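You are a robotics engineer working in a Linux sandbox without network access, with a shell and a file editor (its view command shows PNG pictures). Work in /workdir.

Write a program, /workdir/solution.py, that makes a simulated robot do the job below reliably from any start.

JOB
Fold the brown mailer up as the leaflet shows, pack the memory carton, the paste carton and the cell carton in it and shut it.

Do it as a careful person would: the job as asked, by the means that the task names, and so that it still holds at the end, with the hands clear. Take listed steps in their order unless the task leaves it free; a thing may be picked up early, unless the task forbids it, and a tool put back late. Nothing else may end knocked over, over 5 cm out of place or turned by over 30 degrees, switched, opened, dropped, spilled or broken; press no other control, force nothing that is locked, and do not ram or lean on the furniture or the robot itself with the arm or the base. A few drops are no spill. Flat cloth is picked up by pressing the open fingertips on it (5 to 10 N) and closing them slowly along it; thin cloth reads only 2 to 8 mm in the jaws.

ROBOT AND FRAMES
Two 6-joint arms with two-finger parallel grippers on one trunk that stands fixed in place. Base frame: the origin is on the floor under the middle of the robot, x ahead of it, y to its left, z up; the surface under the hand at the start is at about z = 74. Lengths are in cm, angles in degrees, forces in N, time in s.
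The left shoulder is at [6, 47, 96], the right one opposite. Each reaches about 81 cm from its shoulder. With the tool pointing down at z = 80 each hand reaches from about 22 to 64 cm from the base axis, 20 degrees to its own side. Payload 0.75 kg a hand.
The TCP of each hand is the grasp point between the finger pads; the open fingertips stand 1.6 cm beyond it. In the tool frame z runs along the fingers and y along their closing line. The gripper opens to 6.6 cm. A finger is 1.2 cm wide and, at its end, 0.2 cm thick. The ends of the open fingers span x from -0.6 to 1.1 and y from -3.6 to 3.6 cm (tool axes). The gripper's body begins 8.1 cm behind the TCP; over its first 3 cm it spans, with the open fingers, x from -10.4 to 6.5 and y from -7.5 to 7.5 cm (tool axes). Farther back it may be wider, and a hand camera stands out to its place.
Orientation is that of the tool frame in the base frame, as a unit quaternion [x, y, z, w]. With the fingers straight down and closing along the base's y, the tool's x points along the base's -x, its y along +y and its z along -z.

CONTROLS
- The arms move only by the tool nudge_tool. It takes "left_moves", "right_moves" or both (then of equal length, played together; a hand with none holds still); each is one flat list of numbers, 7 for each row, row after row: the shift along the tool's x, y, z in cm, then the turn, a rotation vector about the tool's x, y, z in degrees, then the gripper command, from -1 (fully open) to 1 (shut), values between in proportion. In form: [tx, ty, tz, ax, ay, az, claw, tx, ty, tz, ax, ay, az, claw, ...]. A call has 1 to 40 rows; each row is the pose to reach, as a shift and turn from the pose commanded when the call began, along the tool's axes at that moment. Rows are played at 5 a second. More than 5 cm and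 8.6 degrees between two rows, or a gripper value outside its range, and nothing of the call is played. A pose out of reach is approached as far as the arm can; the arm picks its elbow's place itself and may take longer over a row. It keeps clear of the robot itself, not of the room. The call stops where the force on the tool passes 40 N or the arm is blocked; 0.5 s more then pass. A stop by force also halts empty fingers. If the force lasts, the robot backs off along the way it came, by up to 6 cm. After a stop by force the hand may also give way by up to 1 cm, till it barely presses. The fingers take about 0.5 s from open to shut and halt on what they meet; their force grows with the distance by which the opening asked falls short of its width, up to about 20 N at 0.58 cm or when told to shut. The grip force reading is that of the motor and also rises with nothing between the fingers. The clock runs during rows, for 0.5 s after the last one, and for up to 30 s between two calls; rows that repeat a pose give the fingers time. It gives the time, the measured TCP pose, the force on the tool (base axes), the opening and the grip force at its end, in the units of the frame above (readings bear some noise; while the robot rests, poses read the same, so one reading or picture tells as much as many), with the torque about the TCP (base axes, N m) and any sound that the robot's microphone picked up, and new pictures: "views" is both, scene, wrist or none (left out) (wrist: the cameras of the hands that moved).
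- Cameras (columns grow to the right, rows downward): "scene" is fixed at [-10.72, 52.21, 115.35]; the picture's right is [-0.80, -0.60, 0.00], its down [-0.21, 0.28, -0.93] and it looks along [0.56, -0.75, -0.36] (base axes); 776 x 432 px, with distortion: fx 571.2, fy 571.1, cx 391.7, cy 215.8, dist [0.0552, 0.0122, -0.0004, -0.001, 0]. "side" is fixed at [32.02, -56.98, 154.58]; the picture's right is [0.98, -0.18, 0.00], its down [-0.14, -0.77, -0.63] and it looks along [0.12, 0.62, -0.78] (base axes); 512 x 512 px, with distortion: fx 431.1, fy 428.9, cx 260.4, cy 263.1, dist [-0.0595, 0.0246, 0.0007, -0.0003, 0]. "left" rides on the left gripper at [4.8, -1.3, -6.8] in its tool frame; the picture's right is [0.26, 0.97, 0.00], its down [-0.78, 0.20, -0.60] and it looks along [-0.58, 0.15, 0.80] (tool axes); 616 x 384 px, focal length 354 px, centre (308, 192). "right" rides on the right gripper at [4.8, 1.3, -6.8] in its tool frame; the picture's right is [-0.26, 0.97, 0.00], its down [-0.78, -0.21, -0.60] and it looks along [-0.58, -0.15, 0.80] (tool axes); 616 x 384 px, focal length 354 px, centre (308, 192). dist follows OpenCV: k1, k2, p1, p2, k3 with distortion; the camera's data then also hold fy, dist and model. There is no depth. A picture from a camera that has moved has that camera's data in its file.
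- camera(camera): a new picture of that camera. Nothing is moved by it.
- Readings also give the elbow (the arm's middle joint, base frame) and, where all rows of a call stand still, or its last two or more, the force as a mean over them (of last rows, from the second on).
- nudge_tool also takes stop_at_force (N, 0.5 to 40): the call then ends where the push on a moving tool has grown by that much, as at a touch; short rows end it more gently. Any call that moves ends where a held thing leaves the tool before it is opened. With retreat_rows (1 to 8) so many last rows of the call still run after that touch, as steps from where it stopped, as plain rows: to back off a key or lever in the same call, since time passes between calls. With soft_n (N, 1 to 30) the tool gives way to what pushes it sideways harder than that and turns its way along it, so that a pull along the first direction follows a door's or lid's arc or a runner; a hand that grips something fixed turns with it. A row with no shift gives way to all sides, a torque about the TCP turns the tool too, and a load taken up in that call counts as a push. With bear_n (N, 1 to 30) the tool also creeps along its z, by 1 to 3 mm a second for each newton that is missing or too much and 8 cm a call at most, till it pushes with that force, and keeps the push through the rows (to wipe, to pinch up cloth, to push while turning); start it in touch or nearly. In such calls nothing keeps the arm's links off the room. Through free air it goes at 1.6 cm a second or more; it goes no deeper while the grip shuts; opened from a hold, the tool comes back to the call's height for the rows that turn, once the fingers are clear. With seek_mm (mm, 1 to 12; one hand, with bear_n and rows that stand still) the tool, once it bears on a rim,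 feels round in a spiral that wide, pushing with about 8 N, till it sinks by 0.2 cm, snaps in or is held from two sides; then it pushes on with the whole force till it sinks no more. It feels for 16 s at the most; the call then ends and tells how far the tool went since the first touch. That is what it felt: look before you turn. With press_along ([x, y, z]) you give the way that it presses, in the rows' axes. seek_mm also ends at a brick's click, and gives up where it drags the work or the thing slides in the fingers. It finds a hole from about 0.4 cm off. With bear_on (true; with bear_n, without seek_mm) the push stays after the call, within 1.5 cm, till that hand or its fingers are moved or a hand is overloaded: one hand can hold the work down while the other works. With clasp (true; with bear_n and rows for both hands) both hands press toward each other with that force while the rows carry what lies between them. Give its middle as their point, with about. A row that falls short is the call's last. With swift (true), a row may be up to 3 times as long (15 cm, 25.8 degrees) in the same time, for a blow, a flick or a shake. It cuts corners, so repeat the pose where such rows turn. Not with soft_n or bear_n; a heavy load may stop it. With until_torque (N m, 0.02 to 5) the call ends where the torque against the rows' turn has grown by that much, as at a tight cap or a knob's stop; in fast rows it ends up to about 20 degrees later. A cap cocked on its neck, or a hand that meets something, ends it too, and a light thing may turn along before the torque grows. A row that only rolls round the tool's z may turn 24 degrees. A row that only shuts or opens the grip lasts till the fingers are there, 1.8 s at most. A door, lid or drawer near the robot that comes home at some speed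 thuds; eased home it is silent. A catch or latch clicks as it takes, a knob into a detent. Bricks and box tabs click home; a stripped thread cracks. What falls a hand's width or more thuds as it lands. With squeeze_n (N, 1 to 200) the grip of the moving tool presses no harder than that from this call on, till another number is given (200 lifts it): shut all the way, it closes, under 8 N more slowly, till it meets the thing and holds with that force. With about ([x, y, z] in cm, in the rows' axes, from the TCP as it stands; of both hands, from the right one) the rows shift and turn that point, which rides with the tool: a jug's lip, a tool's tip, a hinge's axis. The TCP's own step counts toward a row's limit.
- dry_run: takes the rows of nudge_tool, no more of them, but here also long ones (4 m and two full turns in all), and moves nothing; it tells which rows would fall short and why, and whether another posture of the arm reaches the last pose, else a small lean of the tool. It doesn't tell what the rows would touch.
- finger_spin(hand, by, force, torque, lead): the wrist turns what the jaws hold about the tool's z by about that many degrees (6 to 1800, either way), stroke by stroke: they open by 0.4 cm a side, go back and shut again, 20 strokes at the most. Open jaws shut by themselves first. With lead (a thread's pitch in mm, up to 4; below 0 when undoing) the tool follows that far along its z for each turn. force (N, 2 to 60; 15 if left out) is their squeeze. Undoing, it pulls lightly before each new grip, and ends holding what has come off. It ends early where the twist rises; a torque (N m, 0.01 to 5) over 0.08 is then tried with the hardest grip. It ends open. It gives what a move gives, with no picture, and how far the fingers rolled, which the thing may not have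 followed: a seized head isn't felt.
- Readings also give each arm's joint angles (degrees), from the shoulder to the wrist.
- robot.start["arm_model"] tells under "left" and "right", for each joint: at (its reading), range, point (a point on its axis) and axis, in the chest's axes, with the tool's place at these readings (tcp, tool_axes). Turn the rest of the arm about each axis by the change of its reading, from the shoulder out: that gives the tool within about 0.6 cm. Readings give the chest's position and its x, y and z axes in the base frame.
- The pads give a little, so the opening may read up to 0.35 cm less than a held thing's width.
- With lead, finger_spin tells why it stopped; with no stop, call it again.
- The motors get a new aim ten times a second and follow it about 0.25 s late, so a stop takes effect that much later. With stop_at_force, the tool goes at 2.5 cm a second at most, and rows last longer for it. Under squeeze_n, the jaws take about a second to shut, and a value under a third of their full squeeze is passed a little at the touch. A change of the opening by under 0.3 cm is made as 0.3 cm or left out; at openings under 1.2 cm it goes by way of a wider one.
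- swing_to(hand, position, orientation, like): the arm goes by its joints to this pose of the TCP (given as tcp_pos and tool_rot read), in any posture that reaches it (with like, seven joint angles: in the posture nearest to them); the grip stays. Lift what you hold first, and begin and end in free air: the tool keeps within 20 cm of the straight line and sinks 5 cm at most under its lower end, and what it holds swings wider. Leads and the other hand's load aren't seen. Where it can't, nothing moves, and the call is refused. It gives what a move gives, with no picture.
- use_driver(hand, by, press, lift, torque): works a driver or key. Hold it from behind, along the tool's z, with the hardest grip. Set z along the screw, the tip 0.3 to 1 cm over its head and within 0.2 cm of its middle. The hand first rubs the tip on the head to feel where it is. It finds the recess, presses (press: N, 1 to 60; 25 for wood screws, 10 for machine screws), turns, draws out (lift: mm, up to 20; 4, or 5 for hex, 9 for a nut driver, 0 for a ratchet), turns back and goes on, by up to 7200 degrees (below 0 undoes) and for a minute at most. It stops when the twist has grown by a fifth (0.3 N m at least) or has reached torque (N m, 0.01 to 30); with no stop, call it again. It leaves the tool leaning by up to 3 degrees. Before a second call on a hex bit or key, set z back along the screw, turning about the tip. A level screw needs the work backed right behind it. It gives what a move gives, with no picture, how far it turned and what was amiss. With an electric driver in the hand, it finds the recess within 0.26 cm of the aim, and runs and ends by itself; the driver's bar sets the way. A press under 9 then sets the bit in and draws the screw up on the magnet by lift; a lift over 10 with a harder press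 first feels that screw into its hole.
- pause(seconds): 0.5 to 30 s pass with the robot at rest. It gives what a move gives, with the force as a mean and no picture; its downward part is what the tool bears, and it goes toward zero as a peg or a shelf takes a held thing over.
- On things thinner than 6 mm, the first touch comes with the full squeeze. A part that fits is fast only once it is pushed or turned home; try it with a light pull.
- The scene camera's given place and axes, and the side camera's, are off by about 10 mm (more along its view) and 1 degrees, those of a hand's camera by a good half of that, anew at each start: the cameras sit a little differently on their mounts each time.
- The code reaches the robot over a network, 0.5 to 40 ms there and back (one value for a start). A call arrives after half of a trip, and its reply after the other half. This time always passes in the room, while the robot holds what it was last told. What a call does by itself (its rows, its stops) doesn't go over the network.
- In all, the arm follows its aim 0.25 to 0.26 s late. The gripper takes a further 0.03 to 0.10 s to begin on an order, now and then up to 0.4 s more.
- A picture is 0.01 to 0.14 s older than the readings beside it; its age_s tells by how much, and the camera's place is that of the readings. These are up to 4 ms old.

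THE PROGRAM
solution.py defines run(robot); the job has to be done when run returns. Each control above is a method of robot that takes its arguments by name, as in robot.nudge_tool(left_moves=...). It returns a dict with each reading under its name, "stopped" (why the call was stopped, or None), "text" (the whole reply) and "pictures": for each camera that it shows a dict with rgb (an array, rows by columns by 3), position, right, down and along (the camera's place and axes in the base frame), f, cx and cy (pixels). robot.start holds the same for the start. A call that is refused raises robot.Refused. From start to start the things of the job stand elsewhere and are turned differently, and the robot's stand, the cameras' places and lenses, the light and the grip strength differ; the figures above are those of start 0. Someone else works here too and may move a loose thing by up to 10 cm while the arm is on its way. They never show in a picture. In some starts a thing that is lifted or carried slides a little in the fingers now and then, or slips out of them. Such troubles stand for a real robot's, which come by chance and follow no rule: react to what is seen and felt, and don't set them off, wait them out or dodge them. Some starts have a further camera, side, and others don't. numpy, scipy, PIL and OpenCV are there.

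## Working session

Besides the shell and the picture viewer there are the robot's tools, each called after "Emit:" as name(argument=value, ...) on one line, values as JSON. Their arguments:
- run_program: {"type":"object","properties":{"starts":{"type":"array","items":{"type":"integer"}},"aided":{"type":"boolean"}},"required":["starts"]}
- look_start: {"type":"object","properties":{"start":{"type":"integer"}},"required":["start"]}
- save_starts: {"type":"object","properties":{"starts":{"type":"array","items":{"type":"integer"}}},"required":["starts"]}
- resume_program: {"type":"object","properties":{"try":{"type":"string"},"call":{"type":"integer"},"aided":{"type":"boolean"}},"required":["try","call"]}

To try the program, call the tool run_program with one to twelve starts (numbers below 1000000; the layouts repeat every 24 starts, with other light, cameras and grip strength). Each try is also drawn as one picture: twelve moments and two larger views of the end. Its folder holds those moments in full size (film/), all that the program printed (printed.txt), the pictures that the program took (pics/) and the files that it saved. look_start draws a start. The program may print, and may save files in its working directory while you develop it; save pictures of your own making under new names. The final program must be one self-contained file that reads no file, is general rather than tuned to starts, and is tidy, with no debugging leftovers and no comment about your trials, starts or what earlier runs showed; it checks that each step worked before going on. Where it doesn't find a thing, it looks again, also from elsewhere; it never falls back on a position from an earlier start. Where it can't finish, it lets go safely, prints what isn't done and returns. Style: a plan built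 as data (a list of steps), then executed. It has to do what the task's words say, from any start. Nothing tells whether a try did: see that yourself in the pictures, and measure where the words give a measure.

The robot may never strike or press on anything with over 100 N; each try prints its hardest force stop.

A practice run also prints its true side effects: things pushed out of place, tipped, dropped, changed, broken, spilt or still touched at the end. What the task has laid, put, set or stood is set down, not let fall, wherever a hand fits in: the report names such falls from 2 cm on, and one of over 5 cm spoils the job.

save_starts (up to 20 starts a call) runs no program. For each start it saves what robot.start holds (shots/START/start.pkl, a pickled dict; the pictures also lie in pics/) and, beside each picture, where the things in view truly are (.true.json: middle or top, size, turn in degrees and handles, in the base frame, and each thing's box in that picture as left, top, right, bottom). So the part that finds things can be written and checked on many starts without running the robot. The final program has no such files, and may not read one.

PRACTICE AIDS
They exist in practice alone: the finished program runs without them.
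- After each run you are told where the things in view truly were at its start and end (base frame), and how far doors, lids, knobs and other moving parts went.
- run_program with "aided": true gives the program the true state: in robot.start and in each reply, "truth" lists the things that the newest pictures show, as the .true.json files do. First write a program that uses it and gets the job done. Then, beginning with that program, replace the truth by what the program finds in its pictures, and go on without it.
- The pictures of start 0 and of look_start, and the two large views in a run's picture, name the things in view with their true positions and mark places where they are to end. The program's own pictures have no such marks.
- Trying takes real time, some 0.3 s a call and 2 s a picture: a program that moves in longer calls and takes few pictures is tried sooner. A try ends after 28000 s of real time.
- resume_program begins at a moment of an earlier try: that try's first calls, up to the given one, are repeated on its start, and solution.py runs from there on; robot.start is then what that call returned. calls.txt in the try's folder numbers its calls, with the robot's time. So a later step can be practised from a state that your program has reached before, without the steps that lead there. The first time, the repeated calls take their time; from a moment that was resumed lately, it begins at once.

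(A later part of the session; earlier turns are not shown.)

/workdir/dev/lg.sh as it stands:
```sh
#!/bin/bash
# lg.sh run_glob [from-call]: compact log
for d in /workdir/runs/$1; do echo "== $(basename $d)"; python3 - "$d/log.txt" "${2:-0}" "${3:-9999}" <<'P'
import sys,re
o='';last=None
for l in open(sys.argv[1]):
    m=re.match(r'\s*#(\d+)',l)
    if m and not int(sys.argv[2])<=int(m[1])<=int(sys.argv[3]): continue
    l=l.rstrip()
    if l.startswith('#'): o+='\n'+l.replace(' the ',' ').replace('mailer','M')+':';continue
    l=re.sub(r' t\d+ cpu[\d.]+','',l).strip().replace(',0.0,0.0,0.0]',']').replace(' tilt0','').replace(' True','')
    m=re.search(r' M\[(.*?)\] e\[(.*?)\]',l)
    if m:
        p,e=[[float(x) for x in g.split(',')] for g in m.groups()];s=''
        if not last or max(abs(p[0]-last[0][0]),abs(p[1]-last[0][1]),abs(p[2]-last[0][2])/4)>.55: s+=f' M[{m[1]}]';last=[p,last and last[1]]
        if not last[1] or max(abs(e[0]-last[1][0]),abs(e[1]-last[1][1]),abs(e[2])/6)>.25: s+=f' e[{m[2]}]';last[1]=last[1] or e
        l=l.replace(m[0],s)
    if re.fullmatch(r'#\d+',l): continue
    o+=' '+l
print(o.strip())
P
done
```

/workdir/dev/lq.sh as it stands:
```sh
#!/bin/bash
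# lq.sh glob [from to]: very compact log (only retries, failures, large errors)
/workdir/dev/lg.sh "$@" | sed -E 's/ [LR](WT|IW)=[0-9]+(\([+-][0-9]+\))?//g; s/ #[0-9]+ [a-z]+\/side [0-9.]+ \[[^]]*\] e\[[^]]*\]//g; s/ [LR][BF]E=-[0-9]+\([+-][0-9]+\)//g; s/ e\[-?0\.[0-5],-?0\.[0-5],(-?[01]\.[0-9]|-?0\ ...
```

```bash
cd /workdir; dev/lq.sh '069_start12[68]' 440; dev/lq.sh '069_start136' 440;  dev/lq.sh '069_start129' 500
```

```text
== 069_start126
#444 paste 0.92 [49.9,9.0,20.6]
#446 pack cartons: #449 paste 0.97 [49.9,9.0,21.0] #463 paste 0.95 [39.9,5.4,20.6]
#465 pack cartons: #468 paste 0.96 [39.9,5.4,20.6] #479 paste 0.95 [39.6,5.5,20.4]
#481 pack cartons: #485 paste 0.97 [39.9,5.9,20.4] #492 paste 0.91 [38.9,-15.1,359.2,9.6,0.5,-12.0] tilt12 #495 M[43.4,-12.1,-20.0] #506 paste 0.97 [42.4,-16.4,342.3,0.3,0.0,0.0]
#510 bring M to its place: #523 M[40.6,-9.7,0.0]
#523 pack cartons: #526 cell 0.95 [54.7,16.8,93.6] #539 cell 0.96 [41.3,6.8,213.7]
#541 pack cartons: #545 cell 0.95 [41.6,7.2,213.6] #552 cell 0.93 [38.7,-5.7,-1.1,9.2,0.0,12.0] tilt12 #566 cell 0.95 [41.5,-5.2,-1.2,0.3,0.0,0.0]
#569 pack cartons: #569 FAILED there is no way to move a carton
#575 pack cartons: #575 FAILED there is no way to move a carton
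#581 pack cartons: #581 FAILED there is no way to move a carton
#587 pack cartons: #587 FAILED there is no way to move a carton
#593 pack cartons: #593 FAILED there is no way to move a carton
#599 pack cartons: #599 FAILED there is no way to move a carton
#605 pack cartons: #605 FAILED there is no way to move a carton
#611 pack cartons: #611 FAILED there is no way to move a carton
#617 pack cartons: #617 FAILED there is no way to move a carton
#623 pack cartons: #623 FAILED there is no way to move a carton
#629 pack cartons: #629 FAILED there is no way to move a carton
#641 NOT DONE pack cartons:
== 069_start128
#443 M[40.8,-9.7,0.0]
#443 pack cartons: #446 cell 0.96 [64.2,16.2,-5.0] #458 cell 0.96 [37.9,8.2,35.5]
#460 pack cartons: #464 cell 0.96 [38.2,8.5,35.7] #470 cell 0.92 [38.4,-5.1,0.2,9.0,-1.3,11.9] tilt12 #482 cell 0.95 [41.3,-5.0,1.6,0.3,0.0,0.0]
#485 pack cartons: #485 FAILED there is no way to move a carton
#490 pack cartons: #490 FAILED there is no way to move a carton
#495 pack cartons: #495 FAILED there is no way to move a carton
#500 pack cartons: #500 FAILED there is no way to move a carton
#505 pack cartons: #505 FAILED there is no way to move a carton
#510 pack cartons: #510 FAILED there is no way to move a carton
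#515 pack cartons: #515 FAILED there is no way to move a carton
#520 pack cartons: #520 FAILED there is no way to move a carton
#525 pack cartons: #525 FAILED there is no way to move a carton
#530 pack cartons: #530 FAILED there is no way to move a carton
#535 pack cartons: #535 FAILED there is no way to move a carton
#540 pack cartons: #540 FAILED there is no way to move a carton
#550 NOT DONE pack cartons:
== 069_start136
#443 M[42.1,-10.1,5.0] e[-0.7,0.1,-0.4] #444 paste 0.94 [42.2,-14.4,365.7,0.3,0.0,0.0] e[-0.7,0.3,0.0,0.7]
#446 pack cartons: #449 cell 0.95 [57.0,15.0,272.0] e[-0.6,-0.1,0.0,-0.0] #462 cell 0.95 [39.5,7.1,390.1] e[-0.6,-0.1,0.0,0.1]
#464 pack cartons: #468 cell 0.96 [39.6,7.5,390.6] #475 cell 0.93 [39.1,-5.8,364.7,9.7,0.6,12.0] e[-0.6,0.4,-0.2,-0.3] tilt12 #481 INJECTED SLIP #482 FAILED the cell carton isn't between the fingers
#489 bring M to its place: #502 M[41.9,-10.3,1.0]
#502 pack cartons: #506 cell 0.02 [39.6,7.5,390.6] e[-2.0,13.5,-0.3,29.6] #509 cell 0.93 [41.0,-5.0,9.4] e[-0.6,1.0,-0.3,8.4] #509 cell 0.95 [41.2,-4.5,9.1,-0.1,3.8,-15.2] e[-0.4,1.8,-0.4,8.1] #509 FAILED the cell carton has been moved
#515 pack cartons:
#515 hold M: #516 FAILED out of reach #517 stopped in row 2 (left hand): the arm was blocked (arm near the other arm); the commanded pose is now the meas
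#522 hold M: #523 FAILED out of reach #525 stopped in row 7 (right hand): the force on the tool passed its limit at 40 N (the readings are from after the
#529 hold M: #530 FAILED out of reach #535 e[-0.6,0.4,0.4]
#540 NOT DONE bend right wing in:
== 069_start129
#505 M[40.8,-9.5,1.0]
#505 bend left wing in: #515 Lw=96
#526 bend tuck: #538 L=1 T=56(-21)
#538 bend tuck: #538 FAILED the right arm can't reach [ 41.6 -11.8  96.3] #545 T=56(-20)
#545 hold M: #548 T=56(-20) #554 T=56(-20)
#554 bend tuck: #554 FAILED the right arm can't reach [ 41.5 -12.   96.2] #561 T=56(-18) #567 T=56(-17)
#567 NOT DONE bend tuck:
```

```bash
cd /workdir; dev/lq.sh '069_start12[68]' 380 445; dev/lg.sh '069_start129' 515 545;
```

```text
== 069_start126
#381 pack cartons: #384 memory 0.97 [39.4,22.3,157.2] #395 memory 0.96 [34.9,8.9,197.0]
#397 pack cartons: #401 memory 0.96 [35.3,9.3,196.3] e[0.6,-0.0,0.0,-0.7] #407 memory 0.94 [38.5,-11.0,359.8,8.8,0.6,0.0] tilt1 #410 M[41.0,-10.0,0.0] LBE=89 LOW=90 #413 INJECTED SLIP #414 FAILED the memory carton isn't between the fingers
#421 pack cartons: #425 memory 0.02 [35.3,9.3,196.3] e[-4.9,19.6,-0.3,16.3] #428 memory 0.13 [44.7,-5.2,66.0] e[4.5,5.1,-0.3,66.0] #428 memory 0.77 [43.7,-5.3,37.0,-1.7,10.7,-3.0] e[3.6,5.1,-2.0,37.0] #428 FAILED the memory carton has been moved
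#434 pack cartons: #437 paste 0.96 [57.9,9.6,20.1] #444 paste 0.92 [49.9,9.0,20.6]
== 069_start128
#381 paste 0.02 [37.9,7.4,201.7] e[1.1,-6.9,0.0,-1.3] #383 paste 0.97 [36.9,14.0,23.9] #383 FAILED the paste carton has been moved #386 stopped in row 2 (right hand): the force on the tool passed its limit at 40 N (the readings are from after the #389 M[40.6,-9.8,1.0] LOW=90
#389 pack cartons: #392 paste 0.97 [36.9,14.1,22.5] #403 paste 0.96 [33.5,10.0,23.9]
#405 pack cartons: #409 paste 0.95 [33.9,10.3,24.2] #415 paste 0.91 [38.5,-14.7,1.2,9.2,1.0,-12.1] tilt11 #417 M[42.2,-9.4,-9.0] #427 paste 0.95 [42.2,-13.4,-8.6,0.3,0.0,0.0]
#431 bring M to its place: #443 M[40.8,-9.7,0.0]
#443 pack cartons:
== 069_start129
#515 M[40.8,-9.6,1.0] e[0.1,-0.2,-0.0] Lw=96 LWT=84(+6) RWT=83(+7) RIW=96(-6)
#515 hold M: #520 LWT=84(+6) #526 LWT=84(+6) LIW=95(-5) RWT=83(+7)
#526 bend tuck: #538 L=1 T=56(-21) LWT=84(+6) LIW=95(-5) RWT=83(+7)
#538 bend tuck: #538 FAILED the right arm can't reach [ 41.6 -11.8  96.3] #545 T=56(-20) LWT=84(+6) LIW=95(-5) RWT=83(+7) RIW=96(-6)
#545 hold M:
```

```bash
cd /workdir; cat src/model.py src/sight.py
```

```text
# ---------------------------------------------------------------- the things
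# The mailer's frame lies on the table under the middle of its floor: x points to the
# lid, y to the left. All outlines are those of the flat blank.

CARD = 0.3
WALL_X, WALL_HEIGHT, LID_LENGTH = 5.15, 6.3, 9.94
SIDE_Y, EAR_Y, WING_Y = 8.82, 8.5, 7.71
TOP_Y, INNER_Y, EDGE_Y = 15.13, 15.82, 21.8


def mirrored(half):
    return half + [(x, -y) for x, y in half[::-1]]


class Face:
    """A flat convex piece of a thing, with points spread along its edges and over it."""

    def __init__(self, outline, thickness, spacing):
        corners = np.array(outline, float)
        sides = np.roll(corners, -1, 0) - corners
        lengths = np.linalg.norm(sides, axis=1)
        normals = sides[:, ::-1] * (1, -1) / lengths[:, None]
        self.normals = normals * np.sign(((corners - corners.mean(0)) * normals).sum(1))[:, None]
        self.limits = (corners * self.normals).sum(1)
        self.thickness = thickness
        self.corners = np.c_[corners, np.full(len(corners), thickness / 2)]
        self.rim, self.outward = np.array([
            ((*corner + side * along / length, thickness / 2), (*normal, 0))
            for corner, side, length, normal in zip(corners, sides, lengths, self.normals) if length > 0.9
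            for along in np.linspace(0.3, length - 0.3, max(2, int(length / spacing)))]).swapaxes(0, 1)
        grid = corners.mean(0) + np.mgrid[-4:5, -4:5].reshape(2, -1).T * 4 * spacing
        grid = grid[self.holds(grid, -0.2)]
        self.spread = np.c_[grid, np.full(len(grid), thickness / 2)]

    def holds(self, points, margin=0.0):
        return (points[:, :2] @ self.normals.T <= self.limits + margin).all(1)


class Thing:
    """Something made of faces. `place` is x, y, turn, lift, pitch and roll."""
    halo = np.zeros((0, 3))

    def __init__(self, name, place):
        self.name = name
        self.place = np.r_[place, np.zeros(6 - len(place))].astype(float)

    @property
    def origin(self):
        return vec(self.place[0], self.place[1], TABLE + self.place[3])

    @property
    def axes(self):
        return rot_z(self.place[2]) @ rot_y(self.place[4]) @ rot_x(self.place[5])

    def point(self, *own):
        return self.origin + self.axes @ own

    def at(self, *place):
        """A likeness of the thing at another place."""
        other = copy(self)
        Thing.__init__(other, self.name, place)
        return other

    def gather(self, kind):
        """The faces' corners, rim or spread points in the base frame."""
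        return np.vstack([getattr(self.faces[name], kind) @ axes.T + shift
                          for name, (axes, shift) in self.frames().items()])

    def pierce(self, eye, points):
        """For rays from the eye through the points: how far along them (1 at the
        point) the first face lies, and that face's normal."""
        first, normal = np.full(len(points), np.inf), np.zeros((len(points), 3))
        for name, (axes, shift) in self.frames().items():
            face, start, way = self.faces[name], (eye - shift) @ axes, (points - eye) @ axes
            far = (face.thickness / 2 - start[2]) / np.where(way[:, 2] == 0, 1e-9, way[:, 2])
            hit = (far > 0) & (far < first) & face.holds(start + way * far[:, None], 0.1)
            first[hit], normal[hit] = far[hit], axes[:, 2]
        return first, normal


def panels():
    """name: (parent, a point of the crease, the way out from it, outline)."""
    table = {
        "floor": (None, (0, 0), (1, 0), mirrored([(-5.15, 8.82), (5.15, 8.82)])),
        "front wall": ("floor", (-5.15, 0), (-1, 0), mirrored([(-11.37, 8.5), (-5.15, 8.5)])),
        "back wall": ("floor", (5.15, 0), (1, 0), mirrored([(5.15, 8.5), (11.45, 8.5)])),
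        "lid": ("back wall", (11.45, 0), (1, 0), mirrored([(11.45, 7.71), (21.39, 7.71)])),
        "tuck": ("lid", (21.39, 0), (1, 0), mirrored([(21.39, 7.22), (25, 7.2), (26.42, 6.62), (27.02, 5.2)]))}
    ear = [(5.5, 8.5), (5.5, 12.6), (5.75, 13.05), (9.6, 13.05), (11.1, 10.7), (11.2, 8.5)]
    for side, s in SIDES.items():
        for name, parent, y, outline in (
                ("front ear", "front wall", EAR_Y, [(-x, y) for x, y in ear]),
                ("back ear", "back wall", EAR_Y, ear),
                ("wing", "lid", WING_Y, [(11.75, 7.71), (11.8, 8.5), (12.3, 9.7), (13.7, 11.4), (16, 13),
                                         (19, 13), (20.72, 7.71)]),
                ("outer wall", "floor", SIDE_Y, [(-5.3, 8.82), (-5.3, 15.13), (5.3, 15.13), (5.3, 8.82)]),
                ("wall top", f"{side} outer wall", TOP_Y,
                 [(-4.95, 15.13), (-4.91, 15.82), (4.91, 15.82), (4.95, 15.13)]),
                ("inner wall", f"{side} wall top", INNER_Y,
                 [(-4.91, 15.82), (-4.6, 21.8), (4.6, 21.8), (4.91, 15.82)])):
            table[f"{side} {name}"] = (parent, (0, s * y), (0, s), [(x, s * y) for x, y in outline])
    return table


PANELS = panels()
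CREASES = list(PANELS)[1:]


class Mailer(Thing):
    """Where the mailer lies, and how far each crease is folded (degrees)."""
    faces = {name: Face(panel[3], CARD, 0.7) for name, panel in PANELS.items()}

    def __init__(self, place, folds=()):
        super().__init__("mailer", place)
        self.folds = {**dict.fromkeys(PANELS, 0.0), **dict(folds)}

    def at(self, *place):
        return Mailer(place, self.folds)

    def folded(self, folds):
        return Mailer(self.place, {**self.folds, **folds})

    def become(self, other):
        self.place[:] = other.place
        self.folds.update(other.folds)

    def frames(self):
        """For each panel, axes and shift that take points of the flat blank to where it has them."""
        frames = {"floor": (self.axes, self.origin)}
        for name, (parent, crease, out, _) in PANELS.items():
            if parent:
                axes, shift = frames[parent]
                hinge = vec(*crease, CARD / 2)
                fold = rot_x(out[1] * self.folds[name]) if out[1] else rot_y(-out[0] * self.folds[name])
                frames[name] = axes @ fold, shift + axes @ (hinge - fold @ hinge)
        return frames


# ---------------------------------------------------------------- the cartons

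CARTONS = {"memory": vec(8.2, 4.2, 1.6), "paste": vec(9.0, 2.6, 1.8), "cell": vec(5.2, 3.6, 1.6)}


class Carton(Thing):
    """A small box; its frame lies under its middle, with x along its length."""

    def __init__(self, name, place):
        super().__init__(name, place)
        self.shape(CARTONS[name])

    def shape(self, size):
        """Takes the length, width and height that it has as it lies."""
        self.size, self.faces, self.sides = size, {}, {}
        self.halo = np.array([(size / 2 + (2, 2, 0)) * (i, j, 1) for i, j in product((-1, 0, 1), repeat=2) if i or j])
        for k, sign in product(range(3), (1, -1)):
            axes = np.roll(np.eye(3), 2 - k, 1) * (1, sign, sign)
            a, b, depth = np.abs(self.size @ axes) / 2
            self.faces[k, sign] = Face(mirrored([(-a, b), (a, b)]), 0, 0.35)
            self.sides[k, sign] = axes, axes[:, 2] * depth + vec(0, 0, self.size[2] / 2)

    def frames(self):
        own, origin = self.axes, self.origin
        return {name: (own @ axes, origin + own @ shift) for name, (axes, shift) in self.sides.items()}


# ---------------------------------------------------------------- seeing

# How much a pixel is like a thing, from log(red / green) and log(green / blue):
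# the least of some linear measures, about 0 on the table and 1 on the thing.
TINTS = {"mailer": ((2.2, 2.2, -0.3), (3.3, -3.3, 2.2)),
         "memory": ((-2.6, 0, -0.1), (0, 3.3, 0.2)),
         "paste": ((0, -2.6, 0), (-3.3, 0, 0.2)),
         "cell": ((-2.6, 2.6, -0.7), (4, 0, 0.8))}

# In the tool's axes: a finger's edges (y from its pad) and the gripper's boxes.
FINGER_EDGES = np.array([((0.8, 0.26, 1.6), (1.59, 1.74, -2.09)),
                         ((-0.17, 0, 1.6), (-1.49, 0.36, -2.09)),
                         ((-0.17, 0, 1.6), (0.8, 0, 1.6))])
FINGER_HULL = np.array([*product((-0.3, 0.9), (-0.1, 0.4), (1.7,)), *product((-2.9, 2.5), (0, 3.2), (-5.5, -8))])
GRIPPER_BOXES = [np.array(list(product(*box))) for box in (
    ((-3.5, 3.5), (-8, 8), (-8, -11)), ((-4, 4), (-4, 4), (-8, -22)),
    ((3, 7), (-4, 4), (-6.5, -10.5)), ((-12, -3), (-3.5, 3.5), (-10, -15)))]
CUBE = np.array(list(product((-1, 1), repeat=3)))


class View:
    """One picture. `mount` turns (degrees) and shifts the camera in its own axes,
    from where the robot believes it to where it is."""

    def __init__(self, name, picture, body, mount):
        self.picture, self.mount, self.arm = picture, mount, body.arms.get(name)
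        self.given = camera_pose(picture)
        self.focal = vec(picture["f"], picture.get("fy", picture["f"]))
        self.centre = vec(picture["cx"], picture["cy"])
        self.bulge = picture.get("dist", (0, 0))[:2]
        if self.arm:
            tool = self.given[1] @ self.arm.lens[1].T
            self.read = self.arm.read = self.given[0] - tool @ self.arm.lens[0], tool
            self.width = self.arm.width
        self.pixels = cv2.GaussianBlur(picture["rgb"], (0, 0), 0.7)
        self.postures = [(arm, arm.read, arm.width) for arm in body.arms.values()]
        self.masked = self.robot_mask()

    def pose(self):
        eye, axes = self.given
        if self.arm:
            tcp, tool = self.arm.true_pose(self.read)
            carry = tool @ self.read[1].T
            eye, axes = tcp + carry @ (eye - self.read[0]), carry @ axes
        return eye + axes @ self.mount[3:], axes @ rot(self.mount[:3])

    def project(self, points, pose=None):
        eye, axes = pose or self.pose()
        local = (points - eye) @ axes
        flat = local[..., :2] / np.maximum(local[..., 2:], 0.5)
        square = np.minimum((flat ** 2).sum(-1, keepdims=True), 1.5)
        return flat * (1 + square * (self.bulge[0] + square * self.bulge[1])) * self.focal + self.centre

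    def robot_mask(self):
        """Where the robot itself is in the picture."""
        mask, pose = np.zeros(self.pixels.shape[:2], np.uint8), self.pose()
        for arm, read, width in self.postures:
            tcp, axes = arm.true_pose(read)
            parts = [FINGER_HULL * (1, s, 1) + (0, s * width / 2, 0) for s in (1, -1)]
            parts = [tcp + part @ axes.T for part in parts + GRIPPER_BOXES * (arm is not self.arm)]
            if arm is not self.arm:
                joints = forward(arm.side, inverse(arm.side, *read), jacobian=True)[1]
                parts += [np.vstack([joints[k] + 4 * CUBE, joints[k + 1] + 4 * CUBE]) for k in (1, 2)]
            for part in parts:
                if ((part - pose[0]) @ pose[1][:, 2]).max() > 1:
                    hull = cv2.convexHull(self.project(part, pose).clip(-2e4, 2e4).astype(np.int32))
                    cv2.fillConvexPoly(mask, hull, 1)
        return cv2.dilate(mask, np.ones((7, 7))) > 0

    def colours(self):
        """Logarithms of the brightness, of red / green and of green / blue."""
        red, green, blue = np.log(self.pixels.astype(np.float32) + 10).transpose(2, 0, 1)
        return (red + green + blue) / 3, red - green, green - blue

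    def layer(self, name):
        """The likeness to a thing, or "light"; not a number where the robot is."""
        light, a, b = self.colours()
        if name != "light":
            light = np.minimum(*(i * a + j * b + k for i, j, k in TINTS[name])).clip(-0.3, 1.5)
        return np.where(self.masked, np.nan, light)


def read_off(layer, pixels, order=1):
    return map_coordinates(layer, [pixels[..., 1], pixels[..., 0]], order=order, cval=np.nan)


def find_steps(layer, pixels, normals, reach, signed=True):
    """Looks along each normal, `reach` pixels either way, for the layer's best step
    down. Gives its place along the normal, and its height (nan where unseen)."""
    stride = np.maximum(reach / 12, 0.5)
    line = pixels[:, None] + normals[:, None] * (np.arange(-15, 16) * stride[:, None])[..., None]
    values = read_off(layer, line)
    steps, places = values[:, :-6] - values[:, 6:], np.arange(-12, 13)
    unseen = np.isnan(steps[:, 10:15]).any(1)
    steps = np.nan_to_num(steps if signed else np.abs(steps))
    best = np.argmax(steps * np.exp(-(places * stride[:, None] / reach[:, None]) ** 2), 1)
    height = steps[np.arange(len(best)), best]
    weight = (steps - 0.6 * height[:, None]).clip(0) * (np.abs(places - places[best, None]) < 6)
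    return (weight * places).sum(1) / (weight.sum(1) + 1e-9) * stride, np.where(unseen, np.nan, height)


class Sighting:
    """The edges of a thing in one view; `others` are things that may hide it."""
    doubt = 0.2

    def __init__(self, view, thing, others=()):
        self.view, self.thing, self.others = view, thing, others
        self.tint, self.light = view.layer(thing.name), view.layer("light")
        self.depends = [thing.place, getattr(thing, "folds", None), view.mount]
        self.depends += [view.arm.offset, view.arm.shift] if view.arm else []

    def points(self):
        return self.thing.gather("rim")[self.chosen] + self.margin

    def predict(self):
        """Picks the rim points that are in sight, and the way across the edge at each."""
        thing, eye = self.thing, self.view.pose()[0]
        frames = thing.frames()
        points = thing.gather("rim")
        names = np.repeat(np.arange(len(frames)), [len(thing.faces[name].rim) for name in frames])
        normal = np.array([axes[:, 2] for axes, _ in frames.values()])[names]
        outward = np.vstack([thing.faces[name].outward @ axes.T for name, (axes, _) in frames.items()])
        far = np.linalg.norm(points - eye, axis=1)
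        across = np.cross(np.cross(normal, outward), points - eye)
        across *= (np.sign((across * outward).sum(1)) / (np.linalg.norm(across, axis=1) + 1e-9))[:, None]
        front = np.min([other.pierce(eye, points)[0] for other in (thing, *self.others)], 0)
        behind, its_normal = thing.pierce(eye, points + 0.45 * across)
        outer = np.isinf(behind)
        unlike = (np.abs((normal * its_normal).sum(1)) < 0.85) | ((behind - 1) * far > 2.5)
        chosen = ((front - 1) * far > -0.3) & (outer | unlike & isinstance(thing, Mailer))
        away = ((points - eye) * outward).sum(1) > 0
        lift = np.sign((normal * across).sum(1)) * away * CARD / 2 * isinstance(thing, Mailer)
        self.chosen, self.margin = chosen, (normal * lift[:, None])[chosen]
        self.across, self.outer, self.face = across[chosen], outer[chosen], names[chosen]

    def steps(self, reach):
        place, height = find_steps(self.tint, self.pixels, self.normals, reach)
        inner, rise = find_steps(self.light, self.pixels, self.normals, reach, signed=False)
        return np.where(self.outer, place, inner), np.where(self.outer, height / 0.3, rise / 0.12)

    def match(self, reach):
        """Finds each edge within `reach` cm of where it is expected. Points that
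        crowd together in the picture share their weight."""
        self.predict()
        points, pose = self.points(), self.view.pose()
        self.pixels = self.view.project(points, pose)
        slope = (self.view.project(points + 0.05 * self.across, pose) - self.pixels) / 0.05
        self.scale = np.linalg.norm(slope, axis=1).clip(0.1)
        self.normals = slope / self.scale[:, None]
        self.place, self.strength = self.steps(np.maximum(reach * self.scale, 2.5))
        self.strength[(points - pose[0]) @ pose[1][:, 2] < 3] = np.nan
        self.found = self.strength > 1
        self.target = (self.pixels * self.normals).sum(1) + self.place
        self.weight = 1 / np.exp(-cdist(self.pixels, self.pixels, "sqeuclidean") / 16).sum(1)
        self.noise = np.hypot(1.2, self.doubt * self.scale) * np.where(self.outer, 1, 2)
        self.slack = np.maximum(0.6, reach * self.scale / self.noise / 3)[self.found]

    def misses(self):
        miss = (self.view.project(self.points()) * self.normals).sum(1) - self.target
        return (miss / self.noise)[self.found]

    def votes(self):
        """For each edge point in sight, from 1 where the picture has it to -1 where not."""
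        self.match(2 * self.doubt)
        near = np.exp(-(self.place / np.hypot(2, 1.5 * self.doubt * self.scale)) ** 2)
        return np.nan_to_num(self.strength.clip(0, 2) * near - 1) * self.weight


class FingerSighting(Sighting):
    """A hand's own fingers in its camera: they tell how the camera sits."""
    doubt = 0.0

    def __init__(self, view):
        self.view, self.depends = view, [view.mount]
        self.light = -view.colours()[0]
        rim, way = [], []
        for s, (a, b) in product((1, -1), FINGER_EDGES):
            along = np.linspace(0.1, 0.9, int(2 + 4 * np.linalg.norm(b - a)))[:, None]
            rim.append((a + (b - a) * along + (0, view.width / 2, 0)) * (1, s, 1))
            way.append(np.tile((b - a) * (1, s, 1), (len(along), 1)))
        self.rim, self.way = np.vstack(rim), np.vstack(way)
        self.middle = np.sign(self.rim * (0, 1, 0)) * (view.width / 2 + 0.3) + (0.25, 0, -0.5)
        self.outer = np.ones(len(self.rim), bool)

    def points(self):
        tcp, axes = self.view.arm.true_pose(self.view.read)
        return tcp + self.rim @ axes.T

    def predict(self):
        axes = self.view.arm.true_pose(self.view.read)[1]
        across = np.cross(self.way @ axes.T, self.points() - self.view.pose()[0])
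        sign = np.sign((across * ((self.rim - self.middle) @ axes.T)).sum(1))
        self.across = across * (sign / np.linalg.norm(across, axis=1))[:, None]

    def steps(self, reach):
        place, height = find_steps(self.light, self.pixels, self.normals, reach)
        return place, height / 0.2


def unknown(values, spreads, keys=None, expected=None):
    """Names entries of an array or dict as open to fitting, within about `spreads`."""
    keys = range(len(spreads)) if keys is None else keys
    return [(values, key, values[key] if expected is None else expected, spread)
            for key, spread in zip(keys, spreads)]


def adjust(sightings, unknowns, reaches):
    """Changes the unknowns, in place, till the edges lie where the pictures have
    them. Gives how uncertain each one remains."""
    firm = np.array([spread for *_, spread in unknowns], float) ** -2
    for reach in reaches:
        for sighting in sightings:
            sighting.match(reach)
        for _ in range(2):
            curvature = np.diag(firm)
            slope = firm * [values[key] - expected for values, key, expected, _ in unknowns]
            for sighting in sightings:
                misses = sighting.misses()
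                rates = np.zeros((len(unknowns), len(misses)))
                for rate, (values, key, *_) in zip(rates, unknowns):
                    if len(misses) and any(values is used for used in sighting.depends):
                        values[key] += 0.01
                        rate[:] = (sighting.misses() - misses) / 0.01
                        values[key] -= 0.01
                weighted = rates * sighting.weight[sighting.found] * 0.36 / (sighting.slack ** 2 + misses ** 2)
                curvature += weighted @ rates.T
                slope += weighted @ misses
            for (values, key, *_), change in zip(unknowns, np.linalg.solve(curvature, slope)):
                values[key] -= change
    return np.sqrt(np.diag(np.linalg.inv(curvature)))


def agreement(sightings):
    return sum(sighting.votes().sum() for sighting in sightings)


def share(sightings):
    """Which part of the outline that should be in sight is there in the pictures."""
    votes = np.concatenate([sighting.votes()[sighting.outer & np.isfinite(sighting.strength)]
                            for sighting in sightings])
    return (np.sum(votes > 0) + 2) / (len(votes) + 6)


def adjust_from(starts, sightings, unknowns, reaches):
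    """Adjusts from each of several starts, given as changes of the first unknowns,
    and keeps what agrees best with the pictures."""
    def put(numbers):
        for (values, key, *_), number in zip(unknowns, numbers):
            values[key] = number

    first, results = vec(*(values[key] for values, key, *_ in unknowns)), []
    for start in starts:
        put(first + np.pad(start, (0, len(first) - len(start))))
        adjust(sightings, unknowns, reaches)
        results.append((agreement(sightings), [values[key] for values, key, *_ in unknowns]))
    put(max(results)[1])


def search(thing, views, xs, ys, turns):
    """Puts the thing at the place, among those given, where the pictures show most
    of its colour on it and least around it. Gives that place's score."""
    grid = np.stack(np.meshgrid(xs, ys, thing.origin[2], indexing="ij"), -1)
    inside = (thing.gather("spread") - thing.origin) @ rot_z(thing.place[2])
    scores = np.zeros((len(turns), len(xs), len(ys)))
    for view in views:
        tint, pose = (view.layer(thing.name) / 0.8).clip(0, 1), view.pose()
        for score, turn in zip(scores, turns):
            on, off = (np.nan_to_num(read_off(tint, view.project(grid + points @ rot_z(turn).T, pose), 0) - even)
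                       .sum(2) / max(len(points), 1) for points, even in ((inside, 0.5), (thing.halo, 0)))
            score += (on - off + cv2.dilate(on - off, np.ones((3, 3)))) / 2
    turn, i, j = np.unravel_index(scores.argmax(), scores.shape)
    thing.place[:] = xs[i], ys[j], turns[turn], 0, 0, 0
    return scores
```

```bash
cd /workdir; for d in shots/*; do ls $d/pics | grep -q side || echo "no side: $d"; done; ls shots | wc -l; for d in runs/06[3-9]_start*; do ls $d/pics | grep -q side || echo "no side: $d"; done; dev/lq.sh '069_start141'; dev/lq.sh '069_start124'
```

```text
24
== 069_start141
#0 find things: #22 memory 0.90 [28.1,-1.8,26.8] #22 paste 0.98 [51.3,-3.8,101.3] #22 cell 0.90 [59.8,-4.9,1.8]
#22 move cartons out of way: #25 memory 0.97 [27.9,-1.6,26.4] #36 memory 0.96 [29.1,-49.3,-13.3]
#38 move cartons out of way: #41 paste 0.96 [51.4,-3.8,101.4] #52 paste 0.96 [59.4,4.8,121.0]
#54 move cartons out of way: #57 cell 0.95 [60.7,-4.5,-13.8] #57 FAILED the cell carton has been moved #63 M[37.4,-30.7,12.0]
#63 move cartons out of way: #66 cell 0.91 [60.4,-4.5,-11.1] e[-0.4,-0.0,0.0,2.9] #73 cell 0.85 [54.7,-9.1,-13.3]
#75 move cartons out of way: #78 cell 0.96 [54.9,-9.1,-13.7] #89 cell 0.95 [58.8,-43.5,26.7]
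#91 bring M to its place: #102 M[36.3,-15.4,10.0]
#102 bring M to its place: #114 M[36.6,-11.3,-1.0]
#136 bend up back ear: #148 RBE=18
#148 bend up front ear: #160 M[37.5,-9.9,-3.0] RFE=16
#168 lift back wall: #179 BW=26 RBE=26
#179 lift front wall: #190 FW=21 RFE=26(-3)
#200 raise back wall: #210 M[37.4,-10.1,-6.0] BW=85 L=1 RBE=?(-5)
#212 bring M to its place: #216 RBE=-3 #224 M[41.1,-10.1,-2.0]
#224 hold M: #227 BW=82
#232 raise front wall: #241 FW=85 RFE=-3
#241 hold M: #252 FW=88
#252 fold left back ear in: #262 BW=59 LBE=82(+4)
#262 fold left front ear in: #272 FW=89 LFE=-1
#272 fold left front ear in: #282 FW=89 LFE=-1
#282 fold left front ear in: #292 FW=89 LFE=-1 #298 M[41.7,-10.1,-1.0]
#298 NOT DONE fold left front ear in:
== 069_start124
#0 find things: #23 memory 0.97 [36.9,10.7,14.7] #23 paste 0.99 [47.2,9.0,272.2] #23 cell 0.99 [57.3,2.9,67.3]
#23 move cartons out of way: #26 cell 0.94 [57.3,3.0,67.1] #33 cell 0.33 [53.0,-6.0,67.3] #36 cell 0.88 [52.8,-6.4,69.6] e[-0.3,-0.6,0.0,0.6]
#38 move cartons out of way: #41 memory 0.97 [36.9,10.7,14.8] #52 memory 0.96 [54.5,10.2,94.5]
#54 move cartons out of way: #57 paste 0.97 [47.1,8.9,272.8] #64 INJECTED SLIP #65 FAILED the paste carton isn't between the fingers #72 M[40.5,-23.2,-9.0]
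#72 move cartons out of way: #75 paste 0.01 [47.1,8.9,272.8] e[9.8,1.2,0.0,-0.2] #78 paste 0.98 [37.1,7.2,91.7] #78 FAILED the paste carton has been moved
#85 move cartons out of way: #88 paste 0.97 [37.4,7.7,92.4] #99 paste 0.96 [28.1,7.4,92.3]
#101 move cartons out of way: #104 cell 0.95 [53.1,-6.0,68.1] #116 cell 0.95 [63.5,-39.2,-10.6]
#118 bring M to its place: #131 M[40.7,-11.1,-6.0]
#131 bring M to its place: #144 M[40.7,-9.7,-3.0]
#167 bend up back ear: #180 RBE=15
#180 bend up front ear: #193 M[41.5,-8.5,-4.0] RFE=0
#193 bend up front ear: #206 M[42.2,-7.3,-6.0] RFE=4
#206 bring M to its place: #219 M[41.0,-10.2,4.0]
#219 bend up front ear: #232 RFE=15
#241 lift back wall: #253 M[41.5,-9.6,2.0] BW=25 RBE=26
#253 lift front wall: #265 FW=23 RFE=26
#276 raise back wall: #286 BW=84 L=1 RBE=?(-5)
#286 raise front wall: #296 FW=83 RFE=0
#296 hold M: #301 RBE=-3 #308 M[42.2,-9.5,2.0] FW=87 BW=82
#308 fold left back ear in: #319 M[41.7,-9.7,6.0] FW=91 BW=84 LBE=?(8)
#319 fold left back ear in: #330 BW=63 LBE=85(+4)
#330 fold left front ear in: #341 FW=89 LFE=98
#343 bring M to its place: #346 FW=83 #356 M[41.5,-9.8,1.0]
#356 hold M: #359 BW=67 #366 FW=87
#366 fold right front ear in: #377 FW=87 RFE=90
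#377 fold right back ear in: #388 BW=63 RBE=84(+4)
#388 lift right side: #399 ROW=?(1)
#399 lift right side: #410 ROW=?(1)
#410 lift right side: #421 ROW=?(1)
#428 NOT DONE lock right side wall:
```

```bash
cd /workdir; cat dev/aid.py dev/rec.py dev/v.py dev/d.py dev/k.py; cat dev/x.sh
```

```text
# ---- dev: logging, truth override, resume
import builtins
AID=globals().get('AID',False);RESUME=globals().get('RESUME');UPTO=globals().get('UPTO');FROM=globals().get('FROM')
STATES={};TRACKS=[];LOGF=open('log.txt','w')
def log(*a): builtins.print(*a,file=LOGF,flush=True)
def short(n): return ''.join(w[0] for w in n.split()).upper().replace('LW','Lw').replace('RW','Rw') if 'wing' in n else ''.join(w[0] for w in n.split()).upper()
def tname(n): return n.replace('lid wing','wing').replace('tuck flap','tuck')
def tplace(t,m=0): return vec(*t['centre'][:2],wrap(t['yaw']+90*m))
def state(B):
    return pickle.loads(pickle.dumps(dict(mounts=B.mounts,place=B.mailer.place,folds=B.folds,cartons={n:c.place for n,c in B.cartons.items()},
        table=None if B.table is None else np.packbits([B.table,B.tables]),flat=B.flat_place,blanks=[b.place for b in B.blanks],locked=B.locked,laid=B.laid,clicks=B.body.clicks,
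        holder=B.holder and (B.holder[0].side,B.holder[1].__name__),T=B.body.robot.T,
        arms={h:dict(offset=a.offset,shift=a.shift,drift=a.drift,lens=a.lens,command=a.command,read=a.read,width=a.width,force=a.force,goal=dict(a.goal.__dict__)) for h,a in B.body.arms.items()})))
def restore(B,s,folders=None):
    B.mounts=s['mounts'];B.mailer.place[:]=s['place'];B.folds.update(s['folds']);B.flat_place=s['flat'];B.blanks=[Mailer(p) for p in s['blanks']];B.locked=s['locked']
    for n,p in s['cartons'].items(): B.cartons[n].place[:]=p
    B.laid=s.get('laid') or {n for n in CARTONS if in_box(B,n)}
    if s['table'] is not None: B.table,B.tables=np.unpackbits(s['table'])[:2*CELLS[...,0].size].reshape(2,*CELLS.shape[:2])>0
    for h,d in s['arms'].items(): B.body[h].__dict__.update(d,goal=Hand(**d['goal']))
    B.holder=s['holder'] and (Folder(B,s['holder'][0]),getattr(Folder,s['holder'][1]))
Worker.__eq__=lambda a,b:a.side==b.side
def fresh(R,k):
    F={}
    for e in R.log[-k:]:
        for t in e[3].get('truth',[]): F[tname(t['name'].replace('brown mailer ',''))]=t
    return F
_track=Bench.track;SAID={}
def track(B,views):
    outcomes=B.outcomes;R=B.body.robot;s=state(B);t0=time.process_time();err=None;creases=list(outcomes[0])
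    try: _track(B,views)
    except Failed as e: err=e
    F=fresh(R,len(views));TRACKS.append(dict(n=R.n,k=len(views),creases=creases,outcomes=outcomes,state=s,F=F,place=B.mailer.place.copy(),folds=dict(B.folds)))
    o=f'  #{R.n} t{B.body.reply["time_s"]:.0f} cpu{time.process_time()-t0:.1f}'
    if 'brown mailer' in F:
        m=F['brown mailer'];p=tplace(m,1);d=B.mailer.place[:3]-p;d[2]=wrap(d[2]);o+=f" M{p.round(1).tolist()} e{d.round(1).tolist()}"+(f" tilt{m['tilt']}" if m['tilt'] else '')
    for n in CREASES:
        if n in F:
            v=F[n]['now'];d=B.folds[n]-v
            if abs(SAID.get(n,0)-v)>2.5 or abs(d)>5 or n in creases: o+=f' {short(n)}={v:.0f}'+(f'({d:+.0f})' if abs(d)>3 else '');SAID[n]=v
            if AID: B.folds[n]=v
        elif n in creases: o+=f' {short(n)}=?({B.folds[n]:.0f})'
    log(o.replace(', ',','),err or '')
    if err and not AID: raise err
Bench.track=track
_fit=Bench.fit_carton
def fit_carton(B,name,views,*a,**k):
    R=B.body.robot;s=state(B);ok=_fit(B,name,views,*a,**k);t=R.T.get(name+' carton');c=B.cartons[name];o=f'  #{R.n} {name}{"" if c.size[1]>c.size[2] else "/side"} {ok:.2f} {c.place.round(1).tolist()}'
    TRACKS.append(dict(n=R.n,k=len(views),carton=name,state=s,F=fresh(R,len(views)),place=c.place.copy(),a=a,kw=k))
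    if t:
        d=np.r_[c.point(0,0,c.size[2]/2)-t['centre'],(c.place[2]-t['yaw']+90)%180-90];o+=f" e{d.round(1).tolist()} tilt{t['tilt']}"
    log(o.replace(', ',','));return ok
Bench.fit_carton=fit_carton
_note=Body.note
def note(b,r):
    _note(b,r);x=[l for l in r['text'].split('\n') if 'hear' in l]
    if x or r['stopped']: log(f'  #{b.robot.n}',*x,str(r['stopped'] or '')[:110])
Body.note=note
_achieve=achieve
def achieve(B,step):
    if not hasattr(step,'raw'):
        step.raw=step.act
        def act():
            R=B.body.robot;STATES[R.n]=dict(state(B),top=B.top);log(f'#{R.n} {step.what}')
            try: step.raw()
            except Failed as e: log(f'  #{R.n} FAILED {e}');raise
        step.act=act
    return _achieve(B,step)
def print(*a): pass
def run(robot):
    R=Rec(robot);first=0
    if RESUME:
        old=pickle.load(open(f'/workdir/runs/{RESUME[0]}/states.pkl','rb'));s=old['states'][RESUME[1]];R.n=RESUME[1];R.T=s['T'];first=s['top']
        R.start=dict(robot.start,pictures=old['pictures'])
        for h in SIDES:
            a=s['arms'][h];R.start.update({h+'_tcp_pos':a['read'][0],h+'_tool_rot':Rotation.from_matrix(a['read'][1]).as_quat(),h+'_grip_width':a['width'],h+'_wrist_force':a['force']})
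        R.start.setdefault('time_s',0)
    B=Bench(R);end='END'
    if RESUME: restore(B,s)
    try:
        if 'job' in globals(): B.top=first;job(B)
        else:
            for B.top,step in enumerate(make_plan(B)):
                if B.top<first: continue
                if step.what==UPTO: STATES[R.n]=dict(state(B),top=B.top);break
                if not achieve(B,step): recover(B);end='NOT DONE '+step.what;break
    except Exception:
        import traceback;end=traceback.format_exc()[-600:]
    finally:
        log(f'#{R.n}',end);builtins.print(end);R.save()
        pickle.dump(dict(states=STATES,tracks=TRACKS,pictures={c:dict(p,rgb=None) for c,p in R.start['pictures'].items()}),open('states.pkl','wb'))

# ---- dev recorder
import pickle,time,sys,os
np.set_printoptions(precision=2,suppress=True,linewidth=200)
class Rec:
    def __init__(s,robot):
        s.robot=robot;s.Refused=robot.Refused;s.start=robot.start;s.log=[];s.T={};s.n=0;s.keep('start',{},robot.start)
    def keep(s,name,k,r):
        for t in r.get('truth',[]): s.T[t['name'].replace('brown mailer ','')]=t
        e={a:b for a,b in r.items() if a not in('pictures','arm_model')}
        e['pictures']={c:dict(p,rgb=cv2.imencode('.png',p['rgb'])[1]) for c,p in r.get('pictures',{}).items()}
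        s.log.append((s.n,name,k,e,dict(s.T)));s.last=r
    def __getattr__(s,name):
        if name.startswith('__'): raise AttributeError(name)
        def call(**k):
            r=getattr(s.robot,name)(**k);s.n+=1;s.keep(name,k,r);return r
        return call
    def save(s): pickle.dump(s.log,open('rec.pkl','wb'))
# offline vision harness
import pickle,json,glob,sys,time,os
for f in('core','model','sight','bench','layout','fold','pack','plan'):
    if os.path.exists(f'/workdir/src/{f}.py'): exec(compile(open(f'/workdir/src/{f}.py').read(),f,'exec'))
np.set_printoptions(precision=2,suppress=True,linewidth=200)
class Rb:
    def __init__(s,d): s.start=d
def shot(s):
    d=pickle.load(open(f'/workdir/shots/{s}/start.pkl','rb'));T={}
    for f in glob.glob(f'/workdir/shots/{s}/pics/*.true.json'):
        for t in json.load(open(f))['things']: T[t['name']]=t
    return d,T
class Replay:
    "gives back the recorded replies in order"
    class Refused(Exception): pass
    def __init__(s,run): s.log=pickle.load(open(glob.glob(f'/workdir/runs/{run}/rec.pkl')[0],'rb'));s.i=0;s.start=s.get(0)
    def get(s,i):
        n,name,k,e,s.T=s.log[i];return dict(e,pictures={c:dict(p,rgb=cv2.imdecode(p['rgb'],1)) for c,p in e['pictures'].items()})
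    def __getattr__(s,name):
        if name.startswith('__'): raise AttributeError(name)
        def call(**k):
            s.i+=1;assert s.log[s.i][1]==name,(s.i,name,s.log[s.i][1]);return s.get(s.i)
        return call
def true_place(T,n='brown mailer'): t=T[n];return vec(*t['centre'][:2],t['yaw']+90*(n=='brown mailer'))
def overlay(*S,scale=1):
    v=S[0].view;im=v.picture['rgb'][:,:,::-1].copy();im[v.masked]=im[v.masked]*.7+(40,0,40)
    im=cv2.resize(im,None,fx=scale,fy=scale,interpolation=cv2.INTER_CUBIC if scale>1 else cv2.INTER_AREA)
    for s in S:
        vt=s.votes()
        for p,k,o,st in zip(s.pixels,vt,s.outer,s.strength):
            if np.abs(p).max()<3000: cv2.circle(im,tuple(((p+.5)*scale).astype(int)),1 if scale<=1 else 2,(255,0,0) if np.isnan(st) else ((0,255,0) if o else (0,255,255)) if k>0 else (0,0,255),-1)
    return im
def tile(ims,n,out='/tmp/m.png'):
    H=max(i.shape[0] for i in ims);W=max(i.shape[1] for i in ims);ims=[cv2.copyMakeBorder(i,0,H-i.shape[0],0,W-i.shape[1],0) for i in ims]
    while len(ims)%n: ims.append(np.zeros_like(ims[0]))
    cv2.imwrite(out,np.vstack([np.hstack(ims[i:i+n]) for i in range(0,len(ims),n)]))
# d.py run from to [side]: per-call details in the mailer's frame
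exec(open('/workdir/dev/v.py').read())
_a=open('/workdir/dev/aid.py').read();exec(_a[_a.index('def short'):_a.index('Worker.__eq__')])
def load(run):
    R=Replay(run);S=pickle.load(open(f'/workdir/runs/{run}/states.pkl','rb'));return R,S
def bench_at(R,S,s,n):
    st=dict(R.get(0),pictures=S['pictures'])
    for h in SIDES:
        a=s['arms'][h];st.update({h+'_tcp_pos':a['read'][0],h+'_tool_rot':Rotation.from_matrix(a['read'][1]).as_quat(),h+'_grip_width':a['width'],h+'_wrist_force':a['force']})
    B=Bench(Rb(st));restore(B,pickle.loads(pickle.dumps(s)));return B
def views_at(R,B,n,k):
    i=[e[0] for e in R.log].index(n);V=[]
    for j in range(i-k+1,i+1):
        for c,p in R.get(j)['pictures'].items(): V.append(View(c,p,B.body,B.mounts[c]))
    return V
def details(run,a,b,sides=None):
    R,S=load(run);tr=[t for t in S['tracks'] if 'creases' in t and 'brown mailer' in t['F']];t=min(tr,key=lambda t:abs(t['n']-a));B=bench_at(R,S,t['state'],a)
    g=np.median([u['place'][:2]-u['F']['brown mailer']['centre'][:2] for u in sorted(tr,key=lambda t:abs(t['n']-a))[:5]],0);said={}
    for n,name,k,e,T in R.log:
        if not a<=n<=b or name=='camera': continue
        m=T['brown mailer'];p=tplace(m,1);o=vec(*p[:2]+g,74);M=rot_z(p[2]);s=f"#{n} M{p[0]:.1f},{p[1]:.1f},{p[2]:.0f}"+(f",t{m['tilt']}" if m['tilt'] else '')
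        for c,v in T.items():
            if 'now' in v and abs(said.get(c,0)-v['now'])>1.5: said[c]=v['now'];s+=f" {short(tname(c))}={v['now']:.0f}"
        for h in SIDES:
            if h+'_moves' in k or sides and h[0] in sides:
                A=B.body[h];A.take(e);s+=f" |{h[0]}{len(k.get(h+'_moves',[]))//7} w{A.width:.1f} "+' '.join(str((M.T@(A.now(f).tip-o)).round(1).tolist()).replace(' ','') for f in((1,-1) if A.width>.5 else(0,)))+f" F{(M.T@A.force).round().astype(int).tolist()}".replace(', ',',')
        print(s,*[l for l in e['text'].split('\n') if 'hear' in l],str(e['stopped'] or '')[:60])
if __name__=='__main__' and len(sys.argv)>3 and sys.argv[0].endswith('d.py'): details(sys.argv[1],int(sys.argv[2]),int(sys.argv[3]),*sys.argv[4:])
# kinematic what-if helper
exec(open('/workdir/dev/te.py').read().split("def ev(")[0])
_c=open('/workdir/dev/clear.py').read();exec(_c[:_c.index('def draw')])
def fresh_bench(folds={},place=WORK):
    B=Bench(Rb(shot(20)[0]));B.mailer.place[:3]=place;B.folds.update(folds);return B
BOX={'front wall':90,'back wall':90,**{f'{s} {p}':90 for s in SIDES for p in('front ear','back ear','outer wall','wall top','inner wall')}}
#!/bin/bash
# x.sh [job.py ...]: solution = src/* (+ recorder + jobs)
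cd /workdir; cat src/{core,model,sight,bench,layout,fold,pack,plan}.py > solution.py
if [ -n "$1" ]; then cat dev/rec.py "$@" >> solution.py; fi
```

```bash
cd /workdir; export OMP_NUM_THREADS=1; python3 dev/d.py 069_start141 241 283; python3 dev/d.py 069_start124 388 411
```

```text
#242 M41.5,-10.2,-1 FW=85 RFE=-3 BW=82 RBE=-3 LBE=-5 |l10 w0.0 [0.6,15.4,7.6] F[9,-7,-6] 
#243 M41.5,-10.2,-1 |l9 w6.6 [-3.0,23.9,16.0] [-7.2,19.3,18.4] F[5,-5,-4] 
#244 M41.5,-10.2,-1 |r10 w4.0 [-7.4,-2.9,13.0] [-3.4,-2.8,13.0] F[-5,-5,3] 
#247 M41.5,-10.2,-1 |r6 w1.5 [-5.9,-3.0,4.1] [-4.5,-3.0,4.1] F[-7,-4,3] 
#248 M41.5,-10.1,-1 FW=90 |r4 w0.2 [-5.1,-3.1,4.1] F[-5,-2,4] 
#249 M41.5,-10.2,-1 |r3 w0.2 [-5.3,-3.0,4.0] F[-1,2,12] 
#253 M41.5,-10.2,-1 |l7 w0.0 [8.3,15.9,6.3] F[-6,3,4] 
#254 M41.5,-10.2,-1 |l5 w0.0 [7.8,12.5,1.1] F[-10,7,6] 
#255 M41.1,-10.0,2,t2 FW=92 LBE=4 |l7 w0.0 [5.9,12.5,0.6] F[14,-1,-9] 
#256 M41.6,-10.5,-1 FW=90 BW=45 LBE=140 |l7 w0.0 [5.6,7.2,2.4] F[-9,9,6] 
#257 M41.6,-10.6,-1 
#258 M41.6,-10.6,-1 BW=59 LBE=82 |l17 w0.0 [0.9,16.3,11.6] F[8,-6,-7] 
#259 M41.6,-10.6,-1 |l15 w6.6 [-3.0,24.1,16.1] [-7.2,19.5,18.5] F[4,-2,-5] 
#263 M41.6,-10.6,-1 |l11 w0.0 [-7.6,16.1,7.9] F[1,0,3] 
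#264 M41.6,-10.6,-1 |l5 w0.0 [-7.4,12.7,2.9] F[-5,5,5] 
#265 M41.6,-10.6,-1 |l7 w0.0 [-2.4,11.7,3.2] F[-6,5,5] 
#266 M41.6,-10.5,-1 LFE=-13 |l7 w0.0 [-3.7,6.2,2.7] F[-5,7,6] 
#267 M41.6,-10.5,-1 
#268 M41.6,-10.5,-1 LFE=-1 |l16 w0.0 [-2.9,16.1,11.7] F[3,-3,-7] 
#269 M41.6,-10.5,-1 |l12 w6.6 [-3.0,24.1,16.2] [-7.1,19.5,18.5] F[-1,0,-5] 
#273 M41.6,-10.5,-1 |l12 w0.0 [-7.8,15.9,7.8] F[1,-1,4] 
#274 M41.6,-10.5,-1 |l5 w0.0 [-7.2,12.5,2.9] F[-5,5,5] 
#275 M41.6,-10.5,-1 |l7 w0.0 [-2.4,11.6,3.2] F[-6,5,5] 
#276 M41.6,-10.5,-1 LFE=-11 |l7 w0.0 [-3.6,6.1,2.6] F[-5,7,6] 
#277 M41.6,-10.5,-1 
#278 M41.6,-10.5,-1 LFE=-1 |l16 w0.0 [-2.7,16.1,12.0] F[8,-5,-7] 
#279 M41.6,-10.5,-1 |l12 w6.6 [-3.0,24.1,16.1] [-7.1,19.5,18.5] F[2,-1,-5] 
#283 M41.6,-10.5,-1 |l12 w0.0 [-7.9,16.0,7.8] F[2,0,3] 
#389 M41.8,-9.6,-1 RBE=84 RFE=90 BW=63 FW=87 LFE=98 LBE=85 |r6 w3.0 [-2.1,-20.5,7.5] [-2.1,-23.3,6.5] F[2,0,5] 
#390 M41.8,-9.6,-1 |r2 w3.0 [-2.0,-20.4,3.3] [-2.0,-23.3,2.3] F[2,0,4] 
#391 M41.8,-9.6,-1 |r6 w3.0 [-2.2,-20.5,1.6] [-2.2,-23.3,0.6] F[2,0,4] 
#392 M41.8,-9.6,-1 |r7 w3.0 [-2.6,-17.8,1.8] [-2.6,-20.6,0.8] F[-5,-2,2] 
#393 M41.8,-9.6,-1 |r16 w3.0 [-2.7,-9.3,12.7] [-2.7,-12.1,11.7] F[-8,-5,-1] 
#394 M41.8,-9.6,-1 |r8 w3.0 [-2.2,-20.5,11.3] [-2.1,-23.3,10.3] F[0,0,-7] 
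#395 M41.8,-9.6,-1 |r9 w6.6 [-6.5,-19.1,19.6] [-2.2,-23.5,17.2] F[0,0,-6] 
#400 M41.8,-9.6,-1 |r6 w3.0 [-2.4,-20.4,7.6] [-2.4,-23.2,6.5] F[2,-1,4] 
#401 M41.8,-9.6,-1 |r2 w3.0 [-2.5,-20.4,3.3] [-2.5,-23.3,2.3] F[2,0,4] 
#402 M41.8,-9.6,-1 |r6 w3.0 [-2.8,-20.5,1.3] [-2.7,-23.3,0.3] F[-7,0,2] 
#403 M41.8,-9.6,-1 |r7 w3.0 [-2.7,-17.6,1.9] [-2.8,-20.4,0.8] F[-6,-3,3] 
#404 M41.8,-9.6,-1 |r16 w3.0 [-2.6,-9.4,12.7] [-2.6,-12.2,11.7] F[-9,-4,-1] 
#405 M41.8,-9.6,-1 |r8 w3.0 [-2.5,-20.4,11.3] [-2.5,-23.2,10.3] F[0,0,-7] 
#406 M41.8,-9.6,-1 |r9 w6.6 [-6.5,-19.1,19.6] [-2.2,-23.5,17.2] F[0,1,-7] 
#411 M41.8,-9.6,-1 |r6 w3.0 [-2.3,-20.4,7.6] [-2.3,-23.3,6.6] F[2,0,5] 
```

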